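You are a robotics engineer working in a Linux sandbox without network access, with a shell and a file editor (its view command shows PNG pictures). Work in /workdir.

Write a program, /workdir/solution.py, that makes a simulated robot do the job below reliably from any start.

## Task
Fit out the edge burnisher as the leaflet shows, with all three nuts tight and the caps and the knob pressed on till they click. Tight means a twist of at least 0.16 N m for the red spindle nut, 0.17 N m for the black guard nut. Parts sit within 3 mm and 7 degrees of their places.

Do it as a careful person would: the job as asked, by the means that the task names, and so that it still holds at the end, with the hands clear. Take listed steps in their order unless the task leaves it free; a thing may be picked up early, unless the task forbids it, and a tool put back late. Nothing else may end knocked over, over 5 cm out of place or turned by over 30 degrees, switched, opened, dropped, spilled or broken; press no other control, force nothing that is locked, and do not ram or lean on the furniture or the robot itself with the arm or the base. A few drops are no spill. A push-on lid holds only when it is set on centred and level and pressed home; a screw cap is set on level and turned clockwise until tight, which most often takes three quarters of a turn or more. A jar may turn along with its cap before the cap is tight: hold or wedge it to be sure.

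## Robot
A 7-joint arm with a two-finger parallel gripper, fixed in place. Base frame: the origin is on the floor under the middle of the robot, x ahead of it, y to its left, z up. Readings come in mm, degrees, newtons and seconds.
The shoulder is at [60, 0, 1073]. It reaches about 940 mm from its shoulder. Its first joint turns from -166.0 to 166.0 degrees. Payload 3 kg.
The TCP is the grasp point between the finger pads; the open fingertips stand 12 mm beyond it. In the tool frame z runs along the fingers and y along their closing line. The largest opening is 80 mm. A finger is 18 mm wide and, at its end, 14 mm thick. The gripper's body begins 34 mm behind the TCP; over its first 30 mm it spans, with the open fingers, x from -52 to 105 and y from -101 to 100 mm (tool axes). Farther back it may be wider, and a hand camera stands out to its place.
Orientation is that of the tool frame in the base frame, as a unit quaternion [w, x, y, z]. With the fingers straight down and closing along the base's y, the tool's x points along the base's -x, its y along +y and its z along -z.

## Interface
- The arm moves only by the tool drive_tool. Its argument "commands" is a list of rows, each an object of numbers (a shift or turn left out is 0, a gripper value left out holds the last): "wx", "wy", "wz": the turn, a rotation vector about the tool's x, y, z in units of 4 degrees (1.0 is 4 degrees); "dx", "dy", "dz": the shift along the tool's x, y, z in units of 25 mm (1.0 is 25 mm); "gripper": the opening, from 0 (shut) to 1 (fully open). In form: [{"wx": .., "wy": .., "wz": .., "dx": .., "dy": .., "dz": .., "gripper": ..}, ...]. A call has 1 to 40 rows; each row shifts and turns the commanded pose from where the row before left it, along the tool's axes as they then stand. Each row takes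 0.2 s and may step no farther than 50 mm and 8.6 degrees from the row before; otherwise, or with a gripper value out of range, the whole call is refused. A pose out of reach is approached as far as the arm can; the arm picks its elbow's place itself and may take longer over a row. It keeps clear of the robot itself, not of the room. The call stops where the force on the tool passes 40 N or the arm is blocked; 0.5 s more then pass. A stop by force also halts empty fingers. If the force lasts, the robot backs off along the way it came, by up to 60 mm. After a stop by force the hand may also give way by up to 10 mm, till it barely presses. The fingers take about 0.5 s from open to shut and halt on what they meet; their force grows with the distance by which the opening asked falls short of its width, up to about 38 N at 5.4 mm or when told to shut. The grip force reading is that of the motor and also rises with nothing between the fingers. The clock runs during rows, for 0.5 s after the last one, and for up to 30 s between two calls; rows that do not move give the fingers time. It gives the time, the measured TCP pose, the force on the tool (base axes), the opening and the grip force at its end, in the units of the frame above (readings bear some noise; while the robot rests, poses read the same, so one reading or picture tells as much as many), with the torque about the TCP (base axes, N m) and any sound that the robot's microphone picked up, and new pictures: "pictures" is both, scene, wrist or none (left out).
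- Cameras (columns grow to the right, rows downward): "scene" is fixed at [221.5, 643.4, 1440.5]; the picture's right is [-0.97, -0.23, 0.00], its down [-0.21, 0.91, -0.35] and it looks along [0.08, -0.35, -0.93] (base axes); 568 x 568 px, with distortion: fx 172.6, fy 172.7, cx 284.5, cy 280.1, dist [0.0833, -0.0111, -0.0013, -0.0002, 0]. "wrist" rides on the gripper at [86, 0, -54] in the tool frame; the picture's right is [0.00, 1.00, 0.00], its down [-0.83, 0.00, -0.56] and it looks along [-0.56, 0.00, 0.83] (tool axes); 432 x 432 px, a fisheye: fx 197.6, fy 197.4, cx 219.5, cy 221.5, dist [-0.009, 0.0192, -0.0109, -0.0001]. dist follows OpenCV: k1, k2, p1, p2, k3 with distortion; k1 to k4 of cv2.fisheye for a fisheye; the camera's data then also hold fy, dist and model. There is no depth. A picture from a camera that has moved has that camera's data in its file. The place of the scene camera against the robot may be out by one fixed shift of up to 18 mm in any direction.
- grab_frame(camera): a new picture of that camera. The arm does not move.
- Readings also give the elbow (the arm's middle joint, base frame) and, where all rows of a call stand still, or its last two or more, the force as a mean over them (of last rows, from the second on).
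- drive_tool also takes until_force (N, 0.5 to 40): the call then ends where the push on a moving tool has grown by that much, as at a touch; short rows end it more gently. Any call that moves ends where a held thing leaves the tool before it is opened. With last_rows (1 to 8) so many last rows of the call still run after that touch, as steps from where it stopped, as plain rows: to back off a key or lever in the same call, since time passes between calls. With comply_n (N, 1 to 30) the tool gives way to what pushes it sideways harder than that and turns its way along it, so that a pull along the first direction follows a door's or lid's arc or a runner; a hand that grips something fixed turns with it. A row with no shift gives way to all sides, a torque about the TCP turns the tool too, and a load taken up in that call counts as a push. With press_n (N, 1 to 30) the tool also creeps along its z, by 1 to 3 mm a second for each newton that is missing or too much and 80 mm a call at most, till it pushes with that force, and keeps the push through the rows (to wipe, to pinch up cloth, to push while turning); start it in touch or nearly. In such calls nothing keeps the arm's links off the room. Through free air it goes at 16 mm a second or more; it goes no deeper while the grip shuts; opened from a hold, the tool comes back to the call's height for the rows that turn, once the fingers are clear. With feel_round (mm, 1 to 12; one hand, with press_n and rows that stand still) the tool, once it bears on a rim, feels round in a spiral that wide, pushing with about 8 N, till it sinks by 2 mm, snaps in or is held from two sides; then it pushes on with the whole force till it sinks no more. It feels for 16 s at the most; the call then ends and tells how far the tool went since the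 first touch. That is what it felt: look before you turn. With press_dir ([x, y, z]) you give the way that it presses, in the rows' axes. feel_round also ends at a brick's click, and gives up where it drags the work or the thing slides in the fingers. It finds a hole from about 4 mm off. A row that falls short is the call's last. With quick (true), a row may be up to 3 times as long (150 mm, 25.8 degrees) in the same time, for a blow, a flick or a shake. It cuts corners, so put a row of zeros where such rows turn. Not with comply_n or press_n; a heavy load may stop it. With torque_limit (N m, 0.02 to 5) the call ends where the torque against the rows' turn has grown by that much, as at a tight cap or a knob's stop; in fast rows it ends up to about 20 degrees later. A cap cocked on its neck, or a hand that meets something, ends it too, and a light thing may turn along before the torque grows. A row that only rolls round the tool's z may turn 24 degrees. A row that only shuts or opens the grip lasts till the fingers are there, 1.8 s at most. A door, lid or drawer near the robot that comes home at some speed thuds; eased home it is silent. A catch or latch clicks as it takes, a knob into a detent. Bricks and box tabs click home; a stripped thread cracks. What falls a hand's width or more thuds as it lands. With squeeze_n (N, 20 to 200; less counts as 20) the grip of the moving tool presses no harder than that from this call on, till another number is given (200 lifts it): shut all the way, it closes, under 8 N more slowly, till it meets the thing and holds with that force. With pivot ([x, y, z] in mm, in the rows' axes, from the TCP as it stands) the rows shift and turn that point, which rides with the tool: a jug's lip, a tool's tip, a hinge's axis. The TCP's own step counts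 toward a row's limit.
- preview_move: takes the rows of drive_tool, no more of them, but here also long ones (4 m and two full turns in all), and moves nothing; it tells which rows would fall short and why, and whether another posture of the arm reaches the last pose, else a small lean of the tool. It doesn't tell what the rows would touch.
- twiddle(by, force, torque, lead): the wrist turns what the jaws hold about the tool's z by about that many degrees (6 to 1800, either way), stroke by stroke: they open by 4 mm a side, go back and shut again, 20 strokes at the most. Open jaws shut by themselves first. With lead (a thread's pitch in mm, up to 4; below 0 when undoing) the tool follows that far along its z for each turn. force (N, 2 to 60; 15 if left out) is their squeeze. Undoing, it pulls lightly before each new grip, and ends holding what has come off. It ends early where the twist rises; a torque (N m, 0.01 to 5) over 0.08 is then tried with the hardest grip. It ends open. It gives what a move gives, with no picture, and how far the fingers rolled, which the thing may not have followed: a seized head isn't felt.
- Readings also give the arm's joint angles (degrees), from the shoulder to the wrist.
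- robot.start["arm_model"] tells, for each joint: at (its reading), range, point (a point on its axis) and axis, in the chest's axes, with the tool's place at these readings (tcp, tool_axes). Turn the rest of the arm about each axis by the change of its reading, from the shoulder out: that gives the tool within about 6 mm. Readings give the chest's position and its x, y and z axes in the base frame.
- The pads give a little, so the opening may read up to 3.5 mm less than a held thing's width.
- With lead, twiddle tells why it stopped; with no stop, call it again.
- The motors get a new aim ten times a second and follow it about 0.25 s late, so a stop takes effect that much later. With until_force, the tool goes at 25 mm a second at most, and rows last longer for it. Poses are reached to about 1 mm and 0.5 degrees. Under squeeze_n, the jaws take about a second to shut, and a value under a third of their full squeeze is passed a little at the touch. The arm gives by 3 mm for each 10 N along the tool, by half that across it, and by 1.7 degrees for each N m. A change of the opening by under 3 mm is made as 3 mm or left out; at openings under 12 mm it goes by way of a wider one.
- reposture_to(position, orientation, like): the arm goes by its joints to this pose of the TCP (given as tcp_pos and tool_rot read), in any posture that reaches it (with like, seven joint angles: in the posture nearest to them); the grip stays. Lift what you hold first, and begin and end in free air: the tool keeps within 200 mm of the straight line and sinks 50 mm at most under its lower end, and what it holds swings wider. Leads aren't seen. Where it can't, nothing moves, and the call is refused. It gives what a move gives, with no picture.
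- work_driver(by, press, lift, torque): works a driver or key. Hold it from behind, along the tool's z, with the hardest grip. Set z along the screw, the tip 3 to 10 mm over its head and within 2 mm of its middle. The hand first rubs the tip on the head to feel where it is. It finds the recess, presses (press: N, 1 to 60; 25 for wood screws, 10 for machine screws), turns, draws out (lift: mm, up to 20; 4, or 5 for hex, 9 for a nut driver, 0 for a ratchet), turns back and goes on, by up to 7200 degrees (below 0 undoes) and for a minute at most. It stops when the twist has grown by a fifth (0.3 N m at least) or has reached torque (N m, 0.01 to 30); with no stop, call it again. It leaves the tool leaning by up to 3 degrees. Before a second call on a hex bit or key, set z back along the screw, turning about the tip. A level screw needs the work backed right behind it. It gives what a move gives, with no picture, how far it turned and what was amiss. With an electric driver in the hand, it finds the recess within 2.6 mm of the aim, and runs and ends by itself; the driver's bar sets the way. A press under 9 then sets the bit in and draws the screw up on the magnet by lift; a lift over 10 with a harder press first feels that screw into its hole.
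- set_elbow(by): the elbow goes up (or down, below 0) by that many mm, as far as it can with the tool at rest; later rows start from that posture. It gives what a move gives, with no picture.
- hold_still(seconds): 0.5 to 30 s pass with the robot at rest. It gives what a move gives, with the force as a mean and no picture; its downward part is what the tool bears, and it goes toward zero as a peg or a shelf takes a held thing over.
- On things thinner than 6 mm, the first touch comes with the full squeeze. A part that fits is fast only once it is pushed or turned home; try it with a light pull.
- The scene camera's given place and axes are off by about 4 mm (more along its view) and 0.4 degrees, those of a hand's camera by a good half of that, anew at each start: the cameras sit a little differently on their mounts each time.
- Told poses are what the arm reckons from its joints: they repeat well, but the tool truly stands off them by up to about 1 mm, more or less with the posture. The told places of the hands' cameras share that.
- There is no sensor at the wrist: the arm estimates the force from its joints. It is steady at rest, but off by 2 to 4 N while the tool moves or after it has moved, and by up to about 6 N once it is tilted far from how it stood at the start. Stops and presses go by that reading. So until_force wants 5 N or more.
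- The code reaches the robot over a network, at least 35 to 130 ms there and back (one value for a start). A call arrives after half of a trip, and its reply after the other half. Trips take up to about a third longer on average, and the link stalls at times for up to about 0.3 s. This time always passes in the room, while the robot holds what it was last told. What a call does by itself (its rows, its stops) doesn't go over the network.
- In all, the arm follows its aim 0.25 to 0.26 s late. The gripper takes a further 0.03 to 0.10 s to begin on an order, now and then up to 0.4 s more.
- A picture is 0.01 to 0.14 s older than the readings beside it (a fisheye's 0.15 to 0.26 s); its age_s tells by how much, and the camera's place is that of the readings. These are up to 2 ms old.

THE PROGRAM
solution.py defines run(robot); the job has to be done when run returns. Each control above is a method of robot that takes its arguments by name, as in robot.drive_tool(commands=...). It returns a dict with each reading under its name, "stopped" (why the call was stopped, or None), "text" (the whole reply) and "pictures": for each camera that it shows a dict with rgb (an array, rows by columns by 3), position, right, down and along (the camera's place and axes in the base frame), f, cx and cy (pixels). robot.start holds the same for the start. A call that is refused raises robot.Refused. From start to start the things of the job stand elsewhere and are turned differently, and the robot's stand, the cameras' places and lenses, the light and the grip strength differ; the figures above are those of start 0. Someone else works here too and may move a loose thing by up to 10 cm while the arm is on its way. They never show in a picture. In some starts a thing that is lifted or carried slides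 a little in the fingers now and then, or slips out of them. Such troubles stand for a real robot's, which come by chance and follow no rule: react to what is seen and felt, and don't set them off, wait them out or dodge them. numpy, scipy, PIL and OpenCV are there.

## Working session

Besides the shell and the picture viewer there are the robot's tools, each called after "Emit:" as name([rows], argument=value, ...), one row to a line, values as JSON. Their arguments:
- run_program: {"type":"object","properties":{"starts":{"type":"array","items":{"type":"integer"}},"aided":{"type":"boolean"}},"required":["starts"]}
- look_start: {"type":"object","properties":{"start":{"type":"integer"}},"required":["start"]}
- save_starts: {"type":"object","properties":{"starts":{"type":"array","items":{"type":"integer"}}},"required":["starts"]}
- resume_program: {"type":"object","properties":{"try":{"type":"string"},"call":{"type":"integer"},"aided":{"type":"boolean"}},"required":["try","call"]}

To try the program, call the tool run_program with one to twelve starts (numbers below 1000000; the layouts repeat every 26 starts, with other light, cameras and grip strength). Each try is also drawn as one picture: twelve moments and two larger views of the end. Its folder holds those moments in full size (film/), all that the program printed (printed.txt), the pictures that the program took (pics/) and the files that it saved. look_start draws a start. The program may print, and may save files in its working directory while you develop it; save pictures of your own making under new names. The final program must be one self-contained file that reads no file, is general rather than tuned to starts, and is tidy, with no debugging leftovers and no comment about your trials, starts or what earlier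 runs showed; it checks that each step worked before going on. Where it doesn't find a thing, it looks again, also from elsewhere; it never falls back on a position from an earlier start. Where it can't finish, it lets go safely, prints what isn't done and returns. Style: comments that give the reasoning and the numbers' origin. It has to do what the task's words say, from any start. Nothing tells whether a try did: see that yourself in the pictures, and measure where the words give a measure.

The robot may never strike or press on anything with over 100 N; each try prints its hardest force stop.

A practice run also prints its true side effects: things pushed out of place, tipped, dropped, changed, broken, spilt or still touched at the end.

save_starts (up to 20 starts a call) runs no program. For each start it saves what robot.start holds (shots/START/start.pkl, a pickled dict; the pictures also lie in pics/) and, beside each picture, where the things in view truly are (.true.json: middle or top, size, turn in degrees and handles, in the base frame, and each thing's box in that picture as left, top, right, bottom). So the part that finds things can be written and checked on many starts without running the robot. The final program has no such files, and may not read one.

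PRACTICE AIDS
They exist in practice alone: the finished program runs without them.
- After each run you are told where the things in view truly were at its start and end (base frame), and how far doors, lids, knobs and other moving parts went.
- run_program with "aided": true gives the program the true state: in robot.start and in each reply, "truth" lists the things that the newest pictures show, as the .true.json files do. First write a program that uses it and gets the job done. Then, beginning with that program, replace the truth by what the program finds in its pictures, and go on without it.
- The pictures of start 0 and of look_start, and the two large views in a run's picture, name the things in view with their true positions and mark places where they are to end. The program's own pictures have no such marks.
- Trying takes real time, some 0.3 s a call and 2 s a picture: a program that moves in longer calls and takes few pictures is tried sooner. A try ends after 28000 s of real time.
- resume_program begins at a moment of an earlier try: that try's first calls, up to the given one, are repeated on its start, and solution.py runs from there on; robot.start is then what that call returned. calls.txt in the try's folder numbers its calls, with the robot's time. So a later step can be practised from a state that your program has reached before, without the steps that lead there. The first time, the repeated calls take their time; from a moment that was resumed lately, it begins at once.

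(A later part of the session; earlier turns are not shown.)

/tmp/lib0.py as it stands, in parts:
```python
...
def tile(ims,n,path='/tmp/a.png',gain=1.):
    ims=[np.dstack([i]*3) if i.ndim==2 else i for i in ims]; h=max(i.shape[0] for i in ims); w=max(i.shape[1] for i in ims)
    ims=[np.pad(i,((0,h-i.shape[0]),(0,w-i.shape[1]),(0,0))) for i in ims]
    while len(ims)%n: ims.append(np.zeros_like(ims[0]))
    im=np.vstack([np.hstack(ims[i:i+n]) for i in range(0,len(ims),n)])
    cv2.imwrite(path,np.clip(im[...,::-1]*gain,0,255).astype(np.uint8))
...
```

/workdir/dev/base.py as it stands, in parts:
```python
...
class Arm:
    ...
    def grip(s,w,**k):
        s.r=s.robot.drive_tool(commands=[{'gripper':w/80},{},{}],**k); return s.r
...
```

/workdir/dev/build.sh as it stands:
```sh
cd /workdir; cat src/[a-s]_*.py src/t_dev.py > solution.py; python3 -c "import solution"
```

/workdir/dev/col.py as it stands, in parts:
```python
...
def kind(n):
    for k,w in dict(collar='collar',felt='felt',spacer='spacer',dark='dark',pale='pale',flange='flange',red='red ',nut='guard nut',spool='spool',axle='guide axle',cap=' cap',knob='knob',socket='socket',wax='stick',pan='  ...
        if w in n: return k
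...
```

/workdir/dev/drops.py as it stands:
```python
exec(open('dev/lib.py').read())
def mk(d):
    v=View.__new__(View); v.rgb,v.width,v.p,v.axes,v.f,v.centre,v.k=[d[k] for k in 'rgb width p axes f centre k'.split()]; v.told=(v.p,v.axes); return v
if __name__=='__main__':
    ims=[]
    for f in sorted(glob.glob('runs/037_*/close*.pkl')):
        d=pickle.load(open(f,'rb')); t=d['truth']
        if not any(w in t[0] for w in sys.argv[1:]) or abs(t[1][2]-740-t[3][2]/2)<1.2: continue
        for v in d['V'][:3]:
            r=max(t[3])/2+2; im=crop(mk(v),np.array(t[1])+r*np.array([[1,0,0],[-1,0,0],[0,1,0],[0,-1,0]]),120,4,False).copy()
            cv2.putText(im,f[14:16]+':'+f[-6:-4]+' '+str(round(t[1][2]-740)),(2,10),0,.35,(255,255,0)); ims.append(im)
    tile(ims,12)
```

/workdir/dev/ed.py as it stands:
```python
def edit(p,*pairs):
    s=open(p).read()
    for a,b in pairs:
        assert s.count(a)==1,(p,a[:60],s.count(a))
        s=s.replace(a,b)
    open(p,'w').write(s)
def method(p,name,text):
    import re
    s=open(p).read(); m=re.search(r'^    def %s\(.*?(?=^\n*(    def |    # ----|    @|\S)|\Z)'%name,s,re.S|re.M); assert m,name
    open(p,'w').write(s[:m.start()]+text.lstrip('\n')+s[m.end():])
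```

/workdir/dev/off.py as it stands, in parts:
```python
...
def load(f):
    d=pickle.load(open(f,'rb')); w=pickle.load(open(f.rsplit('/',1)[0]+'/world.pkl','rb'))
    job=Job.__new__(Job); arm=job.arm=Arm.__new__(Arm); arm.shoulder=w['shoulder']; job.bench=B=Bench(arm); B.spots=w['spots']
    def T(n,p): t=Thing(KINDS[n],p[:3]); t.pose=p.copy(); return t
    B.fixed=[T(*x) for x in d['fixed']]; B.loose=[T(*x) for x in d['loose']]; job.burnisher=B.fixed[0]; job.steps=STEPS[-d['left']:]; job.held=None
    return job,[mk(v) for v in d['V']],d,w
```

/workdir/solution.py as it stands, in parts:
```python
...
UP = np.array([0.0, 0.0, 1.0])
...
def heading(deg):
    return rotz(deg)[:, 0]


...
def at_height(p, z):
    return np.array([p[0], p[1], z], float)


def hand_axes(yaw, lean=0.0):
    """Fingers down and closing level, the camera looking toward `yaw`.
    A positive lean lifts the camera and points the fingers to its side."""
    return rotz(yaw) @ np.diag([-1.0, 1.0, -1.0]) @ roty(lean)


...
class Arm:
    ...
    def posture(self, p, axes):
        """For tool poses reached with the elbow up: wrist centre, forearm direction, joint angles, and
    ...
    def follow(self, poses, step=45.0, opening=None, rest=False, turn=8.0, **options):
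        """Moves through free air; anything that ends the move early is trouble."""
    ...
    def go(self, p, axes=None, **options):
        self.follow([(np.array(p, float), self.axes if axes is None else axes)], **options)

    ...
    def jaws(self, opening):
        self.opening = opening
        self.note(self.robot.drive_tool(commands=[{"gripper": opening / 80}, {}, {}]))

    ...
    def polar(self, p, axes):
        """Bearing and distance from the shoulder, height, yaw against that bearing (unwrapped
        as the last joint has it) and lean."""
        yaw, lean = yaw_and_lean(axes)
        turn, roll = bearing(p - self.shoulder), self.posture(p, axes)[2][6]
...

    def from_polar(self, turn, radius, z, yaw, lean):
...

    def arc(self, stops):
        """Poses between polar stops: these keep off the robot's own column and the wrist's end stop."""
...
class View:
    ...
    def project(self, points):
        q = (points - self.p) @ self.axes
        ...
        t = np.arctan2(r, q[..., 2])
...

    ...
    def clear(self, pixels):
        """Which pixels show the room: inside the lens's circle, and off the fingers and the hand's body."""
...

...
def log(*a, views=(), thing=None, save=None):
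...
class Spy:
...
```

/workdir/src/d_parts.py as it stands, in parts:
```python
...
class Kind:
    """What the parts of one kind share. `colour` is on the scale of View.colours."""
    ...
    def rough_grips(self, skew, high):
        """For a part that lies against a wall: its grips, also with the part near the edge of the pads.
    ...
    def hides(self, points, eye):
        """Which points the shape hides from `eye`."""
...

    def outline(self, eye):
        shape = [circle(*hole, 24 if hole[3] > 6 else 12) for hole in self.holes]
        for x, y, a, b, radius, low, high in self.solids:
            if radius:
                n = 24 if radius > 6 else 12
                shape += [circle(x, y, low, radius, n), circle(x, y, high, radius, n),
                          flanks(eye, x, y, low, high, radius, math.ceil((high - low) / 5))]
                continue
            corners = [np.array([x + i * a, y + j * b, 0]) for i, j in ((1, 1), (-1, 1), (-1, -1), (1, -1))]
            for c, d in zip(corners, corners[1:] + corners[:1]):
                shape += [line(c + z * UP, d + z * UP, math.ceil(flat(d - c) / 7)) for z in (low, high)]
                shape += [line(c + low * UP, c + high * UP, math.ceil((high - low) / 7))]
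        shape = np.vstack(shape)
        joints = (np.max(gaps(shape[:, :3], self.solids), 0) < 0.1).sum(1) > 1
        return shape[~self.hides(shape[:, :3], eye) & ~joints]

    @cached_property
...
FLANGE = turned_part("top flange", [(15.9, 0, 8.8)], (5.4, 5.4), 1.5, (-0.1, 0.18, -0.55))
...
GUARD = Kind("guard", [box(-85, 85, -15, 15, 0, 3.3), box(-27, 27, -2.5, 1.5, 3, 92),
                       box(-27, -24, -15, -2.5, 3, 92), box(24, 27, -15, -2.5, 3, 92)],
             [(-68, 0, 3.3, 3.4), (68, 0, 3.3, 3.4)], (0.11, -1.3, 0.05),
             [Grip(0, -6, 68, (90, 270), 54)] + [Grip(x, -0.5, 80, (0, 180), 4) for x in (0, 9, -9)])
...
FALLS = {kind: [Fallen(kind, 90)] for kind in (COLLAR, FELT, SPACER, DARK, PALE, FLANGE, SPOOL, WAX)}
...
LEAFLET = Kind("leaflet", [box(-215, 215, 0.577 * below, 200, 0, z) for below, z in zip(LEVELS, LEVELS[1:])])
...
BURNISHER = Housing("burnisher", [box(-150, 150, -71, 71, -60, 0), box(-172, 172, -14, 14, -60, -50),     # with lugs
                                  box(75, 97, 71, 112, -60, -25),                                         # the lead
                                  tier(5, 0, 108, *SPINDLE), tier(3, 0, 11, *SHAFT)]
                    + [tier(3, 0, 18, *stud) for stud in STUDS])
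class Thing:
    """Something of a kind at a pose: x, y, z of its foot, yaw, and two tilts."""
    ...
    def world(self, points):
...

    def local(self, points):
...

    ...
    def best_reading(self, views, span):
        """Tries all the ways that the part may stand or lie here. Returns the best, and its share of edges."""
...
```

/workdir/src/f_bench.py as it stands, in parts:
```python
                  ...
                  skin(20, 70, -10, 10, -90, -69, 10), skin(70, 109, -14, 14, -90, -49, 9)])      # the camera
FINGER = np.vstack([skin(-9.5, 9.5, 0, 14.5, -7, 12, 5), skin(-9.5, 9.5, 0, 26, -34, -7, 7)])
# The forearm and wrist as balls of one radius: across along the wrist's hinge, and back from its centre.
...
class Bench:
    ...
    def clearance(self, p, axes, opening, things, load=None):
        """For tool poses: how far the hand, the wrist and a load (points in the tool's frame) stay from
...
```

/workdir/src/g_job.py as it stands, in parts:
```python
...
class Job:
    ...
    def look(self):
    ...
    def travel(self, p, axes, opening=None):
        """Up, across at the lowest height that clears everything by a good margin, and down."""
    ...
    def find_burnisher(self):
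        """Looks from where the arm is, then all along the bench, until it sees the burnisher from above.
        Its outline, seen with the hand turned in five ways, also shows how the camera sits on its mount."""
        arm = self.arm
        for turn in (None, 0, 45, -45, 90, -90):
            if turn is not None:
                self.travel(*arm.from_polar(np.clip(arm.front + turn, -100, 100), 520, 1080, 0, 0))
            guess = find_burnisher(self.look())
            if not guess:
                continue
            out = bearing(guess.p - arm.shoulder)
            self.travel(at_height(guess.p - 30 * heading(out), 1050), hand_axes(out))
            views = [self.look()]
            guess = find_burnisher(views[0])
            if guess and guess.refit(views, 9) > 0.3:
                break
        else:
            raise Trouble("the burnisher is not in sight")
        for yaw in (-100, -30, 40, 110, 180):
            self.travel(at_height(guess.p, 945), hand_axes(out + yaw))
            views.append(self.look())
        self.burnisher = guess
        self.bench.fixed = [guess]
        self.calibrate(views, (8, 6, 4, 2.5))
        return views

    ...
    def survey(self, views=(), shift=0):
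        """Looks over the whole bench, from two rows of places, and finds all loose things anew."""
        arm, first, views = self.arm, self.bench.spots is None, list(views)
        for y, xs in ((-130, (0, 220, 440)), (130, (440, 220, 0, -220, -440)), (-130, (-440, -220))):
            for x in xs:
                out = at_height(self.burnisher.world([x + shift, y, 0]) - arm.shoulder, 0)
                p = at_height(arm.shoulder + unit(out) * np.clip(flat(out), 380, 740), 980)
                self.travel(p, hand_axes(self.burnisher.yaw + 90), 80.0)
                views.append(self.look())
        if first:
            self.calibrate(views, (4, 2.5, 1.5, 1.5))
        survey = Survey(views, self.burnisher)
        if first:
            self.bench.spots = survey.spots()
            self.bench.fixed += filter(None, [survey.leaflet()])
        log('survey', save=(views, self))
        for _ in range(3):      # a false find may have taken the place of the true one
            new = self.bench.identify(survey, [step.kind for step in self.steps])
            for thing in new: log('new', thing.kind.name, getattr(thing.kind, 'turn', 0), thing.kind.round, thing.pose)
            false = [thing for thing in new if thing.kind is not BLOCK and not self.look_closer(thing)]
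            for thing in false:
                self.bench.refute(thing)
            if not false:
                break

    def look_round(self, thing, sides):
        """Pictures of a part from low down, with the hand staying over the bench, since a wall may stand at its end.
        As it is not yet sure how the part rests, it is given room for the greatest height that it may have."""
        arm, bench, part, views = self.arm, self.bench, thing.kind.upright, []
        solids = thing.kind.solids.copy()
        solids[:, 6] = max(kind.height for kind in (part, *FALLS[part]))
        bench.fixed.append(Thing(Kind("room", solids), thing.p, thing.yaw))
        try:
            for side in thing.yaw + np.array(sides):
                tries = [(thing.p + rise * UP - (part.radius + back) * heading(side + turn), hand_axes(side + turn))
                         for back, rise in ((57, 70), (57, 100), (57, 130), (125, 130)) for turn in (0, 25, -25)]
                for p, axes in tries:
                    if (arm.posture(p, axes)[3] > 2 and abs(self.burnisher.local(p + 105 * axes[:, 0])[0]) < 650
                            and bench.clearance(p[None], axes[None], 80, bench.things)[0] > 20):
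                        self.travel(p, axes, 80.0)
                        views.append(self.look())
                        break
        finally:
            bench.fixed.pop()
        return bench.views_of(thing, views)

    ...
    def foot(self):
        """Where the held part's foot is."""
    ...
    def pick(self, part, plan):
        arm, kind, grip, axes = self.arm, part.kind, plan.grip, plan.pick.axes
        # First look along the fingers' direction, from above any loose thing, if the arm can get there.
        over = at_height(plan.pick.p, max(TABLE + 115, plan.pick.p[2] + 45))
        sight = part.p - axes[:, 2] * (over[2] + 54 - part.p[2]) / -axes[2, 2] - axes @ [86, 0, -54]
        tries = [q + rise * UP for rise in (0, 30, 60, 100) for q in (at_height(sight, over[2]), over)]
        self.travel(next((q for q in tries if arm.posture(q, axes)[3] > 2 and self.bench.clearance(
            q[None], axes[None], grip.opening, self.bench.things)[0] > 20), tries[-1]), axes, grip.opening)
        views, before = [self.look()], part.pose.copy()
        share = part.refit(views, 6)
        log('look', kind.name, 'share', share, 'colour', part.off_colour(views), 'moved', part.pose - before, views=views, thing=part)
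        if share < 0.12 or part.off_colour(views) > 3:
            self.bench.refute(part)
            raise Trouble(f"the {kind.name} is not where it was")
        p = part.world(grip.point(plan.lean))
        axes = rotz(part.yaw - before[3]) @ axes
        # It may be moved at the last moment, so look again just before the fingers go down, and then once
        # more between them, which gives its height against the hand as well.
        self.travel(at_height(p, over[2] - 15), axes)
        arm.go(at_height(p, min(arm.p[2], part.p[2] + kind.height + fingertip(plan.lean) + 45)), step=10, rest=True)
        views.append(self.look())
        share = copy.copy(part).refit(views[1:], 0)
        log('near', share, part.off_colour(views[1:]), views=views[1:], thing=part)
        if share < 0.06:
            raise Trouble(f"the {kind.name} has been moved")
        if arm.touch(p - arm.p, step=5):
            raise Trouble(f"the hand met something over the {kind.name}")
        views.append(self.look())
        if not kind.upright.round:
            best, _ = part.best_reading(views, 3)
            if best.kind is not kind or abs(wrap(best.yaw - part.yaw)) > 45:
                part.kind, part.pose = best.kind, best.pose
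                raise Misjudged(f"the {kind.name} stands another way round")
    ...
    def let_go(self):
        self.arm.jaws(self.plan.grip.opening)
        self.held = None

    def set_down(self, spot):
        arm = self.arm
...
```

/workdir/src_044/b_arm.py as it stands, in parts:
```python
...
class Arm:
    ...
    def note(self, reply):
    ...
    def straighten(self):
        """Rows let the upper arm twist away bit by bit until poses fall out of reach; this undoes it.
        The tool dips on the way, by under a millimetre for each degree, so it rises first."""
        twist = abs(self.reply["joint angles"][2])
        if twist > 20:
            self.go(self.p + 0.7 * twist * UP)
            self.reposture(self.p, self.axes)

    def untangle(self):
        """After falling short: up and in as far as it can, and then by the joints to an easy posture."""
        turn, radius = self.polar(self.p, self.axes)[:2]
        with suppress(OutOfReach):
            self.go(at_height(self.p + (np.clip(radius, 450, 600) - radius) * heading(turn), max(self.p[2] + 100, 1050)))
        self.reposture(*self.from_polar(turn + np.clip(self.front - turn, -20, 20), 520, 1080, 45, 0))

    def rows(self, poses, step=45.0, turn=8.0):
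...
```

```bash
cd /workdir; cut -c1-200 runs/045_start80/log.txt | grep -v '^ *[~^]*$' | tail -32; for s in 78 82 84; do echo "--- $s"; grep "DROPPED\|ASIDE\|GAVEUP\|TROUBLE\|STOPPED" runs/045_start$s/log.txt | grep -v "dropped for a test\|STOPPED twiddle\|torque" | sed 's/ at \[.*//' | cut -d' ' -f2- | cut -c1-150 | awk '{k=$0; sub(/^c[0-9]+/,"",k); if (k!=p) print; p=k}'; done
```

```text
144 c71  set True [601.31 379.94 739.79]
146 c73  ASIDE dust pan 0 pass 0 [0 -44 12] lean 0 18.50 [-323.49 -2.34 -60]
163 c76 p003 look dust pan share 0.71 colour 0.10 moved [-0.83 0.05 0 -0.39 0 0] ERR [0.6 0.2 0]
167 c80 p004 near 0.63 0.35 ERR [0.6 0.2 0]
171 c82  Traceback (most recent call last):
  File "solution.py", line 1689, in run
    try: JOB.run()
  File "solution.py", line 1634, in run
    self.do(self.steps[0])
  File "solution.py", line 1720, in do
    try: _do(job, step)
  File "solution.py", line 1624, in do
    self.place(step)
  File "solution.py", line 1545, in place
    part = self.move_aside(part, self.fitting(way))
  File "solution.py", line 1212, in move_aside
    self.pick(part, plan)
  File "solution.py", line 1271, in pick
    best, _ = part.best_reading(views, 3)
  File "solution.py", line 695, in best_reading
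    scores = shares = np.array([guess.refit(views, span) for guess in guesses])
  File "solution.py", line 683, in refit
    self.pose, share = fit(views, self.kind.outline, self.pose, np.multiply(leeway, [1, 1, 1, not self.kind.round, 1, 1]))
  File "solution.py", line 446, in fit
    found.append((shape[:, :3], *view.edges(points, shape[:, 3:] @ axes.T, reach)))
  File "solution.py", line 373, in edges
    profile = sum(self.sample(self.tones, line + s * along[:, None], cv2.INTER_CUBIC) for s in (-1, 0, 1)) / 3
  File "solution.py", line 373, in <genexpr>
    profile = sum(self.sample(self.tones, line + s * along[:, None], cv2.INTER_CUBIC) for s in (-1, 0, 1)) / 3
  File "solution.py", line 320, in sample
    return cv2.remap(image, grid, None, how).reshape(pixels.shape[:-1] + image.shape[2:])
cv2.error: OpenCV(4.12.0) /io/opencv/modules/imgproc/src/imgwarp.cpp:1703: error: (-215:Assertion failed) !_map1.empty() in function 'remap'
--- 78
c57  ASIDE guide spool 0 pass 0 [0 0 14] lean 12 8.91 [-18.35 163.9 -60]
c73  ASIDE dark wheel 0 pass 0 [0 0 2] lean 12 17.38 [-56.13 -129.62 -60]
c93  ASIDE speed knob 0 pass 0 [0 0 3.5] lean 0 18.50 [60.44 -141.51 -60]
c111  ASIDE dust pan 0 pass 0 [0 -37 12] lean 0 18.50 [-223.31 98.14 -60]
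c171  DROPPED drive collar [194.48 8.56 -5] tip False
c221  STOPPED drive_tool stopped in row 4: the held thing left the tool; the commanded pose is now the measured one
c221  TROUBLE drive collar: stopped in row 4: the held thing left the tool
c260  ASIDE guard 0 pass 0 [0 -6 68] lean -12 18.50 [233.54 114.19 -60]
c351  DROPPED spacer [71.19 -90.12 -15] tip False
c458  DROPPED pale wheel [55.1 128.31 -5] tip False
c495  ASIDE pale wheel 90 pass 2 [-0 -6.45 19.8] lean 0 8.23 [65.62 129.68 -60]
c503  TROUBLE pale wheel: the hand met something over the pale wheel
c538  ASIDE pale wheel 0 pass 1 [0 7 2] lean 0 7.82 [61.68 124.3 -60]
c601  STOPPED drive_tool stopped in row 23: the held thing left the tool; the commanded pose is now the measured one
c601  TROUBLE top flange: stopped in row 23: the held thing left the tool
c642  ASIDE top flange 90 pass 1 [-7 0.18 1.9] lean 22 5.62 [-127.9 -94.42 -60]
c652  TROUBLE top flange: the hand met something over the top flange
c725  STOPPED drive_tool stopped in row 9: the held thing left the tool; the commanded pose is now the measured one
c725  TROUBLE spindle nut: stopped in row 9: the held thing left the tool
c839  DROPPED guard nut [122.41 102.09 25] tip True
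c1051  ASIDE guard nut 45 pass 4 [1.22 -6.34 9.02] lean 0 3.15 [120.63 113.37 -60]
c1120  DROPPED guard nut [-188.36 2.76 5] tip False
c1398  DROPPED guide axle [137.92 -88.34 15] tip True
c1452  ASIDE guide axle 98 pass 0 [0 3.41 1.5] lean -22 8.70 [139.3 -104.16 -60]
c1560  TROUBLE guide spool: a pose is out of reach
c1630  STOPPED drive_tool stopped in row 3: the held thing left the tool; the commanded pose is now the measured one
c1630  TROUBLE guide spool: stopped in row 3: the held thing left the tool
c1710  DROPPED axle cap [-176.21 -32.47 25] tip True
c1870  TROUBLE axle cap: the axle cap does not go on
c1943  ASIDE axle cap 90 pass 0 [0 -0.08 1.5] lean 38 17.69 [-239.23 -88.03 -60]
c2047  STOPPED drive_tool stopped in row 2: the force on the tool passed its limit at 40 N (the readings are from after the stop); the commanded pose 
c2047  DROPPED speed knob [164.07 -83.6 5] tip True
c2089  ASIDE speed knob 90 pass 0 [0 5.82 1.5] lean 0 18.50 [219.95 -88.09 -60]
c2188  DROPPED wax socket [178.07 -30.64 15] tip False
c2267  TROUBLE wax stick: a pose is out of reach
c2303  GAVEUP wax stick a pose is out of reach
--- 82
c57  ASIDE drive collar 0 pass 0 [0 0 1.5] lean 12 16.02 [-60.22 -133.11 -60]
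c119  DROPPED drive collar [-110.01 -94.37 15] tip False
c168  TROUBLE drive collar: the drive collar has been moved
c472  GAVEUP drive collar the drive collar has been moved
c486  STOPPED drive_tool stopped in row 9: the held thing left the tool; the commanded pose is now the measured one
c486  TROUBLE felt wheel: stopped in row 9: the held thing left the tool
c591  DROPPED dark wheel [-183.93 -40.82 15] tip False
c738  DROPPED pale wheel [124.67 117.94 5] tip False
c812  DROPPED top flange [38.8 -92.68 15] tip False
c854  TROUBLE top flange: the hand cannot get at the top flange
c1096  GAVEUP top flange the hand cannot get at the top flange
c1567  DROPPED axle cap [129.44 84.43 25] tip True
c1611  ASIDE axle cap 90 pass 0 [0 1.77 1.5] lean -12 18.50 [197.45 100.54 -60]
--- 84
c56  ASIDE guide spool 0 pass 0 [0 0 14] lean 0 17.93 [-18.42 -138.08 -60]
c72  ASIDE speed knob 0 pass 0 [0 0 3.5] lean 12 16.21 [44.02 -118.57 -60]
c90  ASIDE dust pan 0 pass 0 [0 -44 12] lean 12 15.63 [-380.7 123.87 -60]
c145  STOPPED drive_tool stopped in row 12: the held thing left the tool; the commanded pose is now the measured one
c145  TROUBLE drive collar: stopped in row 12: the held thing left the tool
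c240  DROPPED felt wheel [105.09 -104.25 15] tip False
c284  ASIDE felt wheel 90 pass 2 [-7 0.09 30.9] lean 0 17.56 [97.05 -101.17 -60]
c291  TROUBLE felt wheel: the felt wheel has been moved
c336  ASIDE felt wheel 90 pass 2 [7 0.09 30.9] lean 0 15.78 [97.53 -100.67 -60]
c341  TROUBLE felt wheel: the felt wheel is not where it was
c388  ASIDE felt wheel 90 pass 2 [-7 0.09 30.9] lean 0 17.66 [97.17 -101.29 -60]
c395  TROUBLE felt wheel: the felt wheel has been moved
c440  ASIDE felt wheel 90 pass 2 [7 0.09 30.9] lean 0 17.36 [96.44 -100.88 -60]
c447  TROUBLE felt wheel: the felt wheel has been moved
c485  ASIDE felt wheel 90 pass 2 [-7 0.09 30.9] lean 0 17.94 [95.13 -101.3 -60]
c490  TROUBLE felt wheel: the felt wheel is not where it was
c530  ASIDE felt wheel 90 pass 2 [-7 0.09 30.9] lean 0 17.94 [95.3 -101.36 -60]
c540  TROUBLE felt wheel: the hand met something over the felt wheel
c585  ASIDE felt wheel 90 pass 2 [-7 0.09 30.9] lean 0 17.93 [94.68 -101.89 -60]
c595  TROUBLE felt wheel: the fingers did not close on the felt wheel
c595  GAVEUP felt wheel the fingers did not close on the felt wheel
c614  DROPPED spacer [163.59 77.43 -35] tip False
c694  DROPPED dark wheel [-118.16 102.87 15] tip False
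c766  TROUBLE dark wheel: the dark wheel is not seen on its seat
c853  TROUBLE pale wheel: the fingers did not close on the pale wheel
c907  DROPPED pale wheel [175.88 -79.55 -5] tip False
c995  DROPPED top flange [-176.58 36.45 15] tip False
c1073  DROPPED spindle nut [166.8 82.41 -25] tip False
c1140  STOPPED drive_tool stopped in row 10: it sank and bears again, or is held from two sides; the commanded pose is now the measured one
c1326  DROPPED guard nut [73.57 127.59 -5] tip True
c1514  DROPPED guide axle [154.81 76.16 25] tip True
c1578  ASIDE guide axle 98 pass 1 [0 27.25 1.5] lean 46 8.45 [148.75 80.55 -60]
c1616  STOPPED drive_tool stopped in row 4: the held thing left the tool; the commanded pose is now the measured one
c1616  TROUBLE guide axle: stopped in row 4: the held thing left the tool
c1700  DROPPED guide axle [162.16 38.37 15] tip False
c1780  DROPPED guide spool [189.77 -10.74 15] tip True
c1850  ASIDE guide spool 90 pass 0 [0 0.8 1.5] lean 0 9.95 [211.71 59.42 -60]
c1907  DROPPED guide spool [177.7 -27.35 15] tip False
c2052  DROPPED speed knob [-187.47 -10.21 -25] tip False
c2094  ASIDE speed knob 90 pass 0 [0 0.22 1.5] lean 12 9.72 [-184.4 -6.68 -60]
c2192  DROPPED wax socket [105.39 -86.91 15] tip False
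c2193  STOPPED drive_tool stopped in row 1: the force on the tool passed its limit at 54 N (the readings are from after the stop); the commanded pose 
c2294  TROUBLE wax socket: no wax socket is in sight
c2732  ASIDE wax socket 90 pass 7 [0 1.33 1.5] lean 12 4.75 [100.08 -89.42 -60]
c2740  TROUBLE wax socket: the hand met something over the wax socket
c2836  TROUBLE wax socket: no wax socket is in sight
c2836  GAVEUP wax socket no wax socket is in sight
```

```bash
cd /workdir; cat dev/show.py; grep -A22 "c240  DROPPED" runs/045_start84/log.txt | cut -c1-170; grep -A12 "c2192  DROPPED" runs/045_start84/log.txt | cut -c1-170;  grep -B8 -A6 "c2732  ASIDE" runs/045_start84/log.txt | cut -c1-170; tail -22 runs/045_start78/log.txt | cut -c1-190
```

```text
exec(open('dev/drops.py').read().split("if __name__")[0])
ims=[]
for a in sys.argv[1:]:
    r,s,n=a.split(':'); d=pickle.load(open(f'runs/{r}_start{s}/p{int(n):03d}.pkl','rb')); v=mk(d); k=[k for k in KIT if k.name==d['kind']][0]; t=Thing(k,[0,0,0]); t.pose=d['pose']
    P=t.world(k.outline(t.local(v.p))[:,:3]); ims+=[crop(v,P,200,12,False),crop(v,P,200,12,True)]
tile(ims,6)
493 c240  DROPPED felt wheel [105.09 -104.25 15] tip False
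493 c240  TROUBLE felt wheel: dropped for a test at [355.08 347.9 814.88] [-114.74 -30.03] [50.3 25.5 1.7 123.1 -8.5 61.2 -187]
493 c240  == felt wheel
549 c276  survey
549 c276  new felt wheel 0 True [354.78 349.01 740 -44.99 0 0]
574 c284  reading 1 [((0.27), 0, 1, 68), ((0.25), 0, 1, 248), ((0.24), 0, 1, 122)]
574 c284 p027 closer 0.27 ERR [-3.3 7.9 11.9]
574 c284  resurvey 
574 c284  ASIDE felt wheel 90 pass 2 [-7 0.09 30.9] lean 0 17.56 [97.05 -101.17 -60]
590 c287 p028 look felt wheel share 0.14 colour 0.50 moved [6.17 -8.22 0 8.56 0 0] ERR [2.8 -0.3 11.9]
595 c291 p029 near 0.00 0.31 ERR [2.8 -0.3 11.9]
595 c291  TROUBLE felt wheel: the felt wheel has been moved at [351.89 344.18 840.01] [31.51 -0.07] [48.1 10.4 1.5 146.8 -0.6 22.7 18.7]
595 c291  == felt wheel
640 c325  survey
640 c325  new felt wheel 0 True [355.22 348.96 740 -44.99 0 0]
640 c325  new guide axle 0 True [712.65 513.38 740 -44.99 0 0]
683 c331  reading 1 [((0.23), 0, 1, 246), ((0.21), 0, 1, 285), ((0.21), 0, 1, 105)]
683 c331 p030 closer 0.23 ERR [-2.7 7.9 11.9]
693 c336  reading 1 [((0.28), 0, 0, 0), ((0.18), 0, 1, 6), ((0.16), 0, 1, 19)]
693 c336 p031 closer 0.28 ERR [-0.6 -0.4 0]
693 c336  resurvey 
693 c336  ASIDE felt wheel 90 pass 2 [7 0.09 30.9] lean 0 15.78 [97.53 -100.67 -60]
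712 c341 p032 look felt wheel share 0.12 colour 1.76 moved [5.94 -6.54 0 11.38 0 0] ERR [3.3 1.4 11.9]
4624 c2192  DROPPED wax socket [105.39 -86.91 15] tip False
4624 c2192  TROUBLE wax socket: dropped for a test at [367.41 360.14 813.92] [-51.9 0.03] [49 17.4 0.5 141.9 -0.5 20.8 101.8]
4624 c2192  == wax socket
4624 c2193  STOPPED drive_tool stopped in row 1: the force on the tool passed its limit at 54 N (the readings are from after the stop); the commanded pose is now the meas
4672 c2226  survey
4672 c2226  resurvey ['wax socket']
4727 c2262  survey
4775 c2294  survey
4775 c2294  TROUBLE wax socket: no wax socket is in sight at [50.48 616.42 980.24] [45.01 -0.01] [86.1 17.1 5.2 109.6 -1.8 53.3 47]
4775 c2294  == wax socket
4828 c2328  survey
4828 c2328  resurvey ['wax socket']
4878 c2360  survey
5397 c2692  survey
5397 c2692  TROUBLE wax socket: no wax socket is in sight at [50.48 616.39 980.12] [45.01 0.03] [72.7 18 19.5 109.5 -7.3 53.6 50.7]
5397 c2692  == wax socket
5448 c2726  survey
5448 c2726  new wax socket 0 True [367.18 360.12 740 -44.99 0 0]
5468 c2732  reading 1 [((0.32), 0, 1, 330), ((0.28), 0, 1, 26), ((0.24), 0, 2, 0)]
5468 c2732 p208 closer 0.32 ERR [-5.9 3.1 -20.2]
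5468 c2732  resurvey 
5468 c2732  ASIDE wax socket 90 pass 7 [0 1.33 1.5] lean 12 4.75 [100.08 -89.42 -60]
5500 c2735 p209 look wax socket share 0.15 colour 1.77 moved [-6.39 -4.22 0 -15.79 0 0] ERR [-12.3 -1.1 -20.2]
5505 c2739 p210 near 0.07 2.39 ERR [-12.3 -1.1 -20.2]
5508 c2740  TROUBLE wax socket: the hand met something over the wax socket at [357.05 357.84 770.5] [-150.58 12.03] [60.3 25 -12.3 147.1 -21.6 -3.2 -138.1]
5508 c2740  == wax socket
5555 c2772  survey
5555 c2772  resurvey ['wax socket']
4366 c2262 p222 near 0.61 0.84 ERR [0.2 -0.5 -0.2]
4371 c2265 p223 grip 0.53 z 740.23 w 20.00 lean 0 score 18.50 9.50 ERR [0.3 -0.7 0]
4372 c2266  route [-322 -322] [17.01 640.18 811.5 47.98 0.02] [51.63 751.75 895 -242.77 70]
4372 c2267  NEW orange wax stick [529 532 961] [21 21 52] tcp [672 188 810]
4382 c2267  TROUBLE wax stick: a pose is out of reach at [510.3 531.2 969.7] [-176.6 65.98] [101.8 69.6 -61.3 73.8 164.9 -32.8 89.3]
4382 c2267  == wax stick
4382 c2268  NEW orange wax stick [467 457 1061] [21 21 52] tcp [510 531 970]
4386 c2272  route [-326 -322] [49.7 600 1084.7 -226.3 65.98] [59.86 515.8 810.67 13.19 0]
4390 c2273  TROUBLE wax stick: a pose is out of reach at [447.9 456.8 1084.8] [-122.07 37.67] [10.2 18.2 46 97.2 164.8 -32.7 2.4]
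4390 c2273  == wax stick
4393 c2278  TROUBLE wax stick: a pose is out of reach at [448 456.7 1086.7] [-122.07 37.67] [10.1 18.1 46.2 97 164.8 -33 2.4]
4393 c2278  == wax stick
4397 c2283  TROUBLE wax stick: a pose is out of reach at [447.7 456.6 1089.9] [-122.07 38.23] [9.4 17.7 46.9 97.3 164.8 -32.7 2.5]
4397 c2283  == wax stick
4400 c2288  TROUBLE wax stick: a pose is out of reach at [447.2 456.1 1092.1] [-122.07 38.23] [9 17.6 47.3 97.2 164.7 -33 2.5]
4400 c2288  == wax stick
4404 c2293  TROUBLE wax stick: a pose is out of reach at [447.1 456.1 1095.1] [-122.01 38.73] [8.5 17.2 47.8 97.4 164.8 -32.7 2.5]
4404 c2293  == wax stick
4407 c2298  TROUBLE wax stick: a pose is out of reach at [446.5 455.6 1097.4] [-122.01 38.73] [8.1 17.1 48.3 97.3 164.7 -33 2.5]
4407 c2298  == wax stick
4411 c2303  TROUBLE wax stick: a pose is out of reach at [446.5 455.9 1100.4] [-122.01 39.04] [7.5 16.7 48.8 97.5 164.8 -32.7 2.5]
4411 c2303  GAVEUP wax stick a pose is out of reach
```

```bash
cd /workdir; sed -n 2266,2279p runs/045_start78/calls.txt | cut -c1-260; grep "reading\|closer\| new " runs/045_start*/log.txt | grep -B2 "closer.*ERR \[.* \(-\?[3-9]\.\?[0-9]*\|-\?[1-9][0-9]\.\?[0-9]*\)\]" | cut -c15-150; cat > /tmp/v.py <<'E'
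exec(open('dev/drops.py').read().split("if __name__")[0])
ims=[]
for a in sys.argv[1:]:
    r,s,n=a.split(':'); d=pickle.load(open(f'runs/{r}_start{s}/p{int(n):03d}.pkl','rb')); ims.append(d['rgb'][60:380,56:376])
tile(ims,3,gain=1.2)
E
grep "near.*" runs/045_start82/log.txt | sed -n 3,5p; dev/py /tmp/v.py 045:84:27 045:84:28 045:84:29 045:84:30
```

```text
2266 4371.9 s drive_tool
2267 4381.9 s drive_tool
2268 4383.2 s drive_tool
2269 4384.4 s set_elbow
2270 4385.5 s drive_tool
2271 4386.3 s drive_tool
2272 4389.6 s drive_tool
2273 4390.4 s drive_tool
2274 4391.3 s set_elbow
2275 4392.5 s drive_tool
2276 4393.2 s drive_tool
2277 4394.0 s drive_tool
2278 4394.8 s set_elbow
2279 4396.0 s drive_tool
78/log.txt:886 c492  new pale wheel 0 True [662.41 504.58 740 -45.02 0 0]
78/log.txt:903 c495  reading 1 [((0.46), 0, 1, 253), ((0.31), 0, 1, 326), ((0.3), 0, 1, 72)]
78/log.txt:903 c495 p054 closer 0.46 ERR [7.2 -0.6 11.8]

78/log.txt:1171 c634  new top flange 0 True [379.95 488.2 740 -45.02 0 0]
78/log.txt:1195 c642  reading 1 [((0.38), 0, 1, 51), ((0.38), 0, 1, 231), ((0.32), 0, 1, 187)]
78/log.txt:1195 c642 p069 closer 0.38 ERR [-6.1 -4.1 11.9]

78/log.txt:1758 c876 p095 closer 0.74 ERR [-1.3 -1.3 0.5]
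78/log.txt:1763 c879  reading 1 [((0.51), 1, 1, 295), ((0.47), 0, 1, 294), ((0.47), 0, 2, 124)]
78/log.txt:1763 c879 p096 closer 0.51 ERR [-167.4 378 5]

78/log.txt:2301 c1152  new guard nut 0 True [400.3 595.03 740 -45.02 0 0]
78/log.txt:2328 c1160  reading 2 [((0.64), 1, 0, 0), ((0.39), 0, 1, 174), ((0.38), 0, 3, 0)]
78/log.txt:2328 c1160 p113 closer 0.64 ERR [-216.5 145.7 -63.5]

78/log.txt:2843 c1432  new guide axle 98 False [555.95 286.21 740 274.8 0 0]
78/log.txt:2891 c1442  reading 2 [((0.42), 0, 1, 252), ((0.42), 0, 0, 0), ((0.42), 0, 1, 252)]
78/log.txt:2891 c1442 p127 closer 0.42 ERR [-4.7 5.1 -4.2]

82/log.txt:1146 c631 p048 closer 0.28 ERR [0 -5.1 1.5]
82/log.txt:1205 c659  reading 2 [((0.19), 0, 1, 118), ((0.19), 0, 1, 298), ((0.15), 0, 0, 0)]
82/log.txt:1205 c659 p052 closer 0.19 ERR [-1.3 26 15.5]

84/log.txt:549 c276  new felt wheel 0 True [354.78 349.01 740 -44.99 0 0]
84/log.txt:574 c284  reading 1 [((0.27), 0, 1, 68), ((0.25), 0, 1, 248), ((0.24), 0, 1, 122)]
84/log.txt:574 c284 p027 closer 0.27 ERR [-3.3 7.9 11.9]

84/log.txt:640 c325  new guide axle 0 True [712.65 513.38 740 -44.99 0 0]
84/log.txt:683 c331  reading 1 [((0.23), 0, 1, 246), ((0.21), 0, 1, 285), ((0.21), 0, 1, 105)]
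84/log.txt:683 c331 p030 closer 0.23 ERR [-2.7 7.9 11.9]

84/log.txt:765 c377  new guide axle 0 True [711.71 513.43 740 -44.99 0 0]
84/log.txt:810 c385  reading 1 [((0.3), 0, 1, 68), ((0.25), 0, 1, 248), ((0.25), 0, 1, 304)]
84/log.txt:810 c385 p033 closer 0.30 ERR [-3.3 7.8 11.9]

84/log.txt:885 c429  new guide axle 0 True [712.36 513.03 740 -44.99 0 0]
84/log.txt:928 c435  reading 1 [((0.26), 0, 1, 248), ((0.26), 0, 1, 121), ((0.25), 0, 1, 74)]
84/log.txt:928 c435 p037 closer 0.26 ERR [-3.6 8.6 11.9]

84/log.txt:1004 c479  new felt wheel 0 True [355.84 349.33 740 -44.99 0 0]
84/log.txt:1026 c485  reading 1 [((0.28), 0, 1, 74), ((0.26), 0, 1, 255), ((0.22), 0, 0, 0)]
84/log.txt:1026 c485 p041 closer 0.28 ERR [-4.8 9.2 11.9]
84/log.txt:1093 c524  new felt wheel 0 True [355.95 348.79 740 -44.99 0 0]
84/log.txt:1114 c530  reading 1 [((0.29), 0, 1, 74), ((0.26), 0, 1, 255), ((0.25), 0, 1, 124)]
84/log.txt:1114 c530 p043 closer 0.29 ERR [-4.7 9 11.9]

84/log.txt:1190 c574  new guide axle 0 True [713.72 514.16 740 -44.99 0 0]
84/log.txt:1235 c582  reading 1 [((0.26), 0, 1, 75), ((0.25), 0, 1, 70), ((0.24), 0, 1, 198)]
84/log.txt:1235 c582 p046 closer 0.26 ERR [-6.5 8.1 12.9]

84/log.txt:4150 c1941  new guide spool 0 True [460.86 350.79 740 -44.99 0 0]
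84/log.txt:4180 c1951  reading 2 [((0.57), 1, 0, 0), ((0.23), 0, 1, 119), ((0.23), 0, 1, 299)]
84/log.txt:4180 c1951 p173 closer 0.57 ERR [0.8 -0.5 -47.1]

84/log.txt:5448 c2726  new wax socket 0 True [367.18 360.12 740 -44.99 0 0]
84/log.txt:5468 c2732  reading 1 [((0.32), 0, 1, 330), ((0.28), 0, 1, 26), ((0.24), 0, 2, 0)]
84/log.txt:5468 c2732 p208 closer 0.32 ERR [-5.9 3.1 -20.2]
210 c111 p008 near 0.76 0.44 ERR [0.1 -1 -0.2]
315 c168 p012 near 0.00 2.73 ERR [-0.5 -1 -0.2]
410 c217 p015 near 0.01 2.78 ERR [-0.7 -0.9 -0.2]
```

View /tmp/a.png

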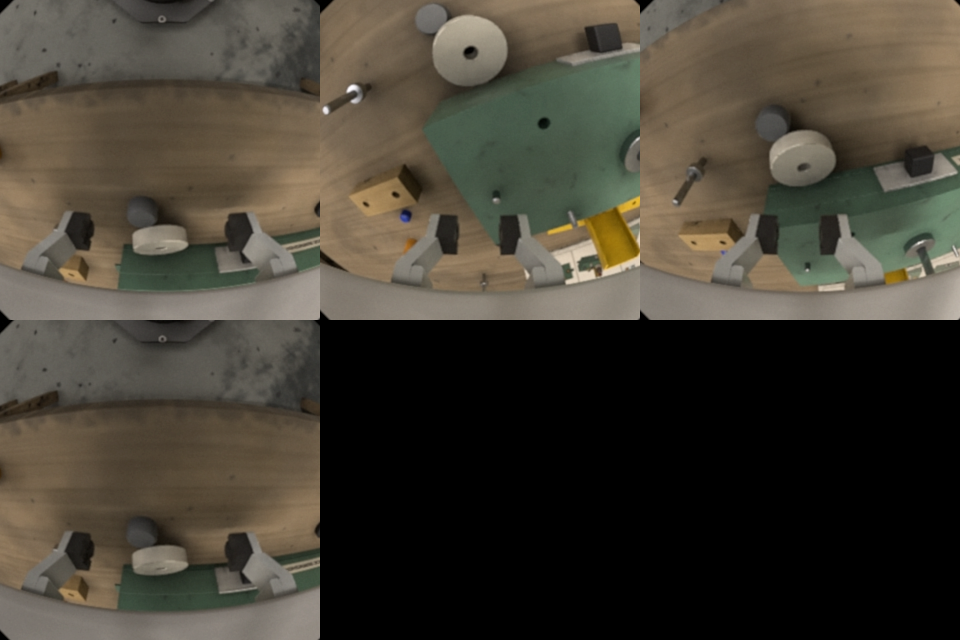

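```bash
cd /workdir; cat > /tmp/e.py <<'E'
exec(open('dev/ed.py').read())
method('src/f_bench.py','views_of','''
    def hidden(self, thing, eye):
        middle = thing.world([[0, 0, thing.kind.height / 2]])
        return any(t.kind.hides(t.local(middle), t.local(eye))[0] for t in self.fixed if t.kind in (BURNISHER, GUARD, LEAFLET))

    def views_of(self, thing, views):
        """The four nearest views that have a free sight of it."""
        middle = thing.world([0, 0, thing.kind.height / 2])
        views = sorted((v for v in views if v.clear(v.project(middle))), key=lambda v: np.linalg.norm(v.p - middle))
        return [v for v in views[:8] if not self.hidden(thing, v.p)][:4]
''')
edit('src/f_bench.py',("FINGER = np.vstack(","LENS = np.array([86, 0, -54])\nFINGER = np.vstack("))
method('src/g_job.py','look_round','''
    def look_round(self, thing, count):
        """Pictures of a part from low down, with the hand staying over the bench, since a wall may stand at its end.
        As it is not yet sure how the part rests, it is given room for the greatest height that it may have."""
        arm, bench, part, views = self.arm, self.bench, thing.kind.upright, []
        solids = thing.kind.solids.copy()
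        solids[:, 6] = max(kind.height for kind in (part, *FALLS[part]))
        bench.fixed.append(Thing(Kind("room", solids), thing.p, thing.yaw))
        try:
            for side in thing.yaw + np.array([90, 270, 180, 0]):
                tries = [(thing.p + rise * UP - (part.radius + back) * heading(side + turn), hand_axes(side + turn))
                         for back, rise in ((57, 70), (57, 100), (57, 130), (125, 130)) for turn in (0, 25, -25)]
                for p, axes in tries if len(views) < count else ():
                    if self.can_look(thing, p, axes, 80) and abs(self.burnisher.local(p + 105 * axes[:, 0])[0]) < 650:
                        self.travel(p, axes, 80.0)
                        views += bench.views_of(thing, [self.look()])
                        break
        finally:
            bench.fixed.pop()
        return views
''')
method('src/g_job.py','look_closer','''
    def look_closer(self, thing, from_above=()):
        """From above, a part's head is hard to tell from its foot. This corrects how it lies or stands,
        and returns False if the part is not there at all. One view alone is too easily misread."""
        small = thing.kind.upright.round
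        views = self.look_round(thing, 2 if small else 4)
        views += self.bench.views_of(thing, from_above)[:2 * (len(views) == 1)]
        best, share = thing.best_reading(views, 6 if small else 9) if views else (thing, 1)
        log('closer', share, views=views, thing=best)
        if share > 0.2:
            thing.kind, thing.pose = best.kind, best.pose
        return share > 0.2
''')
edit('src/g_job.py',
("not self.look_closer(thing)]","not self.look_closer(thing, views)]"),
("    def look_round(self","""    def can_look(self, thing, p, axes, opening):
        return (self.arm.posture(p, axes)[3] > 2 and not self.bench.hidden(thing, p + axes @ LENS)
                and self.bench.clearance(p[None], axes[None], opening, self.bench.things)[0] > 20)

    def look_round(self"""),
("(over[2] + 54 - part.p[2]) / -axes[2, 2] - axes @ [86, 0, -54]","(over[2] - LENS[2] - part.p[2]) / -axes[2, 2] - axes @ LENS"),
("""        self.travel(next((q for q in tries if arm.posture(q, axes)[3] > 2 and self.bench.clearance(
            q[None], axes[None], grip.opening, self.bench.things)[0] > 20), tries[-1]), axes, grip.opening)
""","""        self.travel(next((q for q in tries if self.can_look(part, q, axes, grip.opening)), tries[-1]), axes, grip.opening)
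"""),
("        if share < 0.06:\n","        if share < 0.06 and not self.bench.hidden(part, views[1].p):\n"),
("""        views.append(self.look())
        if not kind.upright.round:""","""        views[1:] = [view for view in (views[1], self.look()) if not self.bench.hidden(part, view.p)]
        if not kind.upright.round:"""),
("""        self.held = None
        arm.jaws(min(80, max(arm.opening, arm.width + 10)))
""","""        self.held = None
        arm.jaws(arm.opening or min(80, arm.width + 8))
"""))
edit('src/d_parts.py',("        return shape[~self.hides(shape[:, :3], eye) & ~joints]\n","""        seen = ~self.hides(shape[:, :3], eye) & ~joints
        return shape[seen] if seen.any() else shape[:1]      # a wrong guess may enclose the camera
"""))
E
python3 /tmp/e.py; sh dev/build.sh; cat >> solution.py <<'E'

def run(robot):
    global JOB, LOG
    LOG = open('log.txt', 'w'); JOB = job = Job(Spy(robot)); arm = job.arm
    def tangle(z=1000):
        job.travel(*arm.from_polar(17, 640, z, 48, 0))
        with suppress(Trouble): arm.follow(arm.arc([np.array([17, 640, z, 48, 0.]), np.array([51.6, 700, z, -242.8, 70])]))
        print('tangled', arm.reply['joint angles'], arm.p.round())
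    tangle()
    turn, radius, z, yaw, lean = arm.polar(arm.p, arm.axes)
    with suppress(Trouble): arm.go(at_height(arm.p + (np.clip(radius, 450, 600) - radius) * heading(turn), max(arm.p[2] + 100, 1050)))
    q = np.array(arm.reply['joint angles']); print(q, arm.p.round())
    for r, zz, y, l in ((520, 1080, 45, 0), (520, 1080, -45, 0), (520, 1080, 135, 0), (520, 1080, -100, 0), (520, 1200, 45, 0), (520, 1000, 45, 0), (600, 1080, -100, 30)):
        p, axes = arm.from_polar(turn, r, zz, y, l); x_, y_, z_, w = map(float, Rotation.from_matrix(axes).as_quat())
        try:
            rep = robot.reposture_to(position=p.tolist(), orientation=[w, x_, y_, z_], like=arm.posture(p, axes)[2].tolist()); print('OK', r, zz, y, l, rep['joint angles']); break
        except robot.Refused as e: print(r, zz, y, l, str(e)[:250])
E
```

```text
(no output)
```

Emit:
run_program(starts=[78], aided=true)

```text
start 78: the program ran to its end; ended at 23 s after 7 calls; force stops 0; side effects: none; picture: runs/046_start78/film.png
truly, at the start (base frame, mm): steel drive collar middle [521.0, 209.0, 745.0], turned -31.0 degrees; white felt wheel middle [315.0, 477.0, 748.0], turned 31.0 degrees; brass wheel spacer middle [150.0, 783.0, 745.0], turned -28.0 degrees; dark wide-groove wheel middle [400.0, 409.0, 751.0], turned 95.0 degrees; pale three-groove wheel middle [213.0, 500.0, 751.0], turned -117.0 degrees; black top flange middle [380.0, 313.0, 744.0], turned 64.0 degrees; grey dust pan middle [442.0, 687.0, 757.0], turned -47.0 degrees; yellow guard middle [776.0, 376.0, 786.0], turned -41.0 degrees; steel guide axle middle [867.0, 169.0, 773.0], turned -64.0 degrees; white guide spool middle [634.0, 589.0, 756.0], turned -153.0 degrees; steel guide axle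 middle [642.0, 18.0, 773.0], turned -50.0 degrees; white guide spool middle [595.0, 252.0, 756.0], turned -173.0 degrees; brass wax socket middle [708.0, 20.0, 758.0], turned 76.0 degrees; orange wax stick middle [672.0, 188.0, 766.0], turned 105.0 degrees; red spindle nut middle [300.0, 573.0, 747.0], turned 13.0 degrees; black guard nut middle [864.0, 77.0, 747.0], turned -113.0 degrees
truly, at the end (base frame, mm): steel drive collar middle [521.0, 209.0, 745.0], turned -31.0 degrees; white felt wheel middle [315.0, 477.0, 748.0], turned 31.0 degrees; brass wheel spacer middle [150.0, 783.0, 745.0], turned -28.0 degrees; dark wide-groove wheel middle [400.0, 409.0, 751.0], turned 95.0 degrees; pale three-groove wheel middle [213.0, 500.0, 751.0], turned -117.0 degrees; black top flange middle [380.0, 313.0, 744.0], turned 64.0 degrees; grey dust pan middle [442.0, 687.0, 757.0], turned -47.0 degrees; yellow guard middle [776.0, 376.0, 786.0], turned -41.0 degrees; steel guide axle middle [867.0, 169.0, 773.0], turned -64.0 degrees; white guide spool middle [634.0, 589.0, 756.0], turned -153.0 degrees; steel guide axle middle [642.0, 18.0, 773.0], turned -50.0 degrees; white guide spool middle [595.0, 252.0, 756.0], turned -173.0 degrees; brass wax socket middle [708.0, 20.0, 758.0], turned 76.0 degrees; orange wax stick middle [672.0, 188.0, 766.0], turned 105.0 degrees; red spindle nut middle [300.0, 573.0, 747.0], turned 13.0 degrees; blue axle cap middle [410.0, 276.0, 746.0], turned 175.0 degrees
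tangled [102.3, 66.2, -62.2, 74.7, 164.9, -33.0, 85.9] [ 511.  530. 1000.]
[122.7  47.2 -71.3 100.9 149.9 -30.9  91.2] [ 449.  457. 1100.]
OK 520 1080 45 0 [53.7, -5.0, -4.0, 123.1, -0.4, 62.0, -44.5]
```

```bash
cd /workdir; cat > /tmp/e.py <<'E'
exec(open('dev/ed.py').read())
method('src/b_arm.py','reposture','''
    def reposture(self, poses):
        """Goes by the joints to the elbow-up posture of the first of these poses that the robot accepts."""
        for p, axes in poses:
            x, y, z, w = map(float, Rotation.from_matrix(axes).as_quat())
            with suppress(self.robot.Refused):
                self.note(self.robot.reposture_to(position=p.tolist(), orientation=[w, x, y, z], like=self.posture(p, axes)[2].tolist()))
                self.p, self.axes = p, axes
                return
        self.note(self.robot.set_elbow(by=200))
''')
edit('src/b_arm.py',("self.reposture(self.p, self.axes)","self.reposture([(self.p, self.axes)])"),
("""        self.reposture(*self.from_polar(turn + np.clip(self.front - turn, -20, 20), 520, 1080, 45, 0))
""","""        self.reposture(self.from_polar(turn + np.clip(self.front - turn, -inward, inward), 520, z, yaw, 0)
                       for z in (1080, 1200) for yaw in (45, -45, 135, -100) for inward in (20, 0, 45))
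"""))
E
python3 /tmp/e.py; sh dev/build.sh; cat > /tmp/t.py <<'E'
exec(open('dev/stat2.py').read().split("if __name__")[0])
job,V,d,w=load(sorted(glob.glob('runs/045_start82/s08*.pkl'))[-1]); B=job.bench
print([ (k[0],v) for k,v in d['truth'].items() if 'flange' in k[0]][-1], job.burnisher.pose, job.arm.shoulder)
part=Thing(FLANGE,[507,62,740],job.burnisher.yaw); print(job.burnisher.local(part.p)); B.loose=[]
for high in (0,1):
  for lean in (0,6,-6,12,-12,17,-17,22,-22,30,-30,38,-38,46):
    print(high,best(job,part,FLANGE.rough_grips(0,high),(lean,),8))
E
dev/py /tmp/t.py; grep -A6 "c812  DROPPED" runs/045_start82/log.txt | cut -c1-150
```

```text
('black top flange', (888, [507.0, 62.0, 744.0], -73.0)) [600.6  99.7 800.  -90.1   0.    0. ] [  60.1   -0.2 1072.9]
[ 37.8 -93.5 -60. ]
0 (-4.2, 0, 90)
0 (-5.4, 6, 270)
0 (-4.4, -6, 100)
0 (-6.5, 12, 270)
0 (-1.3, -12, 100)
0 (-7.1, 17, 280)
0 (-2.1, -17, 100)
0 (-25.1, 22, 230)
0 (-33.6, -22, 150)
0 (-33.5, 30, 220)
0 (-43.8, -30, 160)
0 (-45.8, 38, 340)
0 (-45.8, -38, 160)
0 (-45.9, 46, 210)
1 (-4.2, 0, 90)
1 (-5.4, 6, 270)
1 (-4.4, -6, 100)
1 (-6.5, 12, 270)
1 (-1.3, -12, 100)
1 (-7.1, 17, 280)
1 (-2.1, -17, 100)
1 (-23.0, 22, 230)
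1 (-33.1, -22, 150)
1 (-33.5, 30, 220)
1 (-43.2, -30, 210)
1 (-43.0, 38, 340)
1 (-43.0, -38, 160)
1 (-45.9, 46, 210)
1479 c812  DROPPED top flange [38.8 -92.68 15] tip False
1479 c812  TROUBLE top flange: dropped for a test at [507.81 61.02 814.82] [-196.64 -0] [18.3 15 -9.2 146.1 7.2 19.2 -160.6]
1479 c812  == top flange
1530 c848  survey
1530 c848  new top flange 0 True [507.47 62.59 740 -90.09 0 0]
1552 c854  reading 1 [((0.6), 1, 0, 0), ((0.35), 0, 1, 21), ((0.35), 0, 1, 201)]
1552 c854 p071 closer 0.60 ERR [0.8 -1.4 0.4]
```

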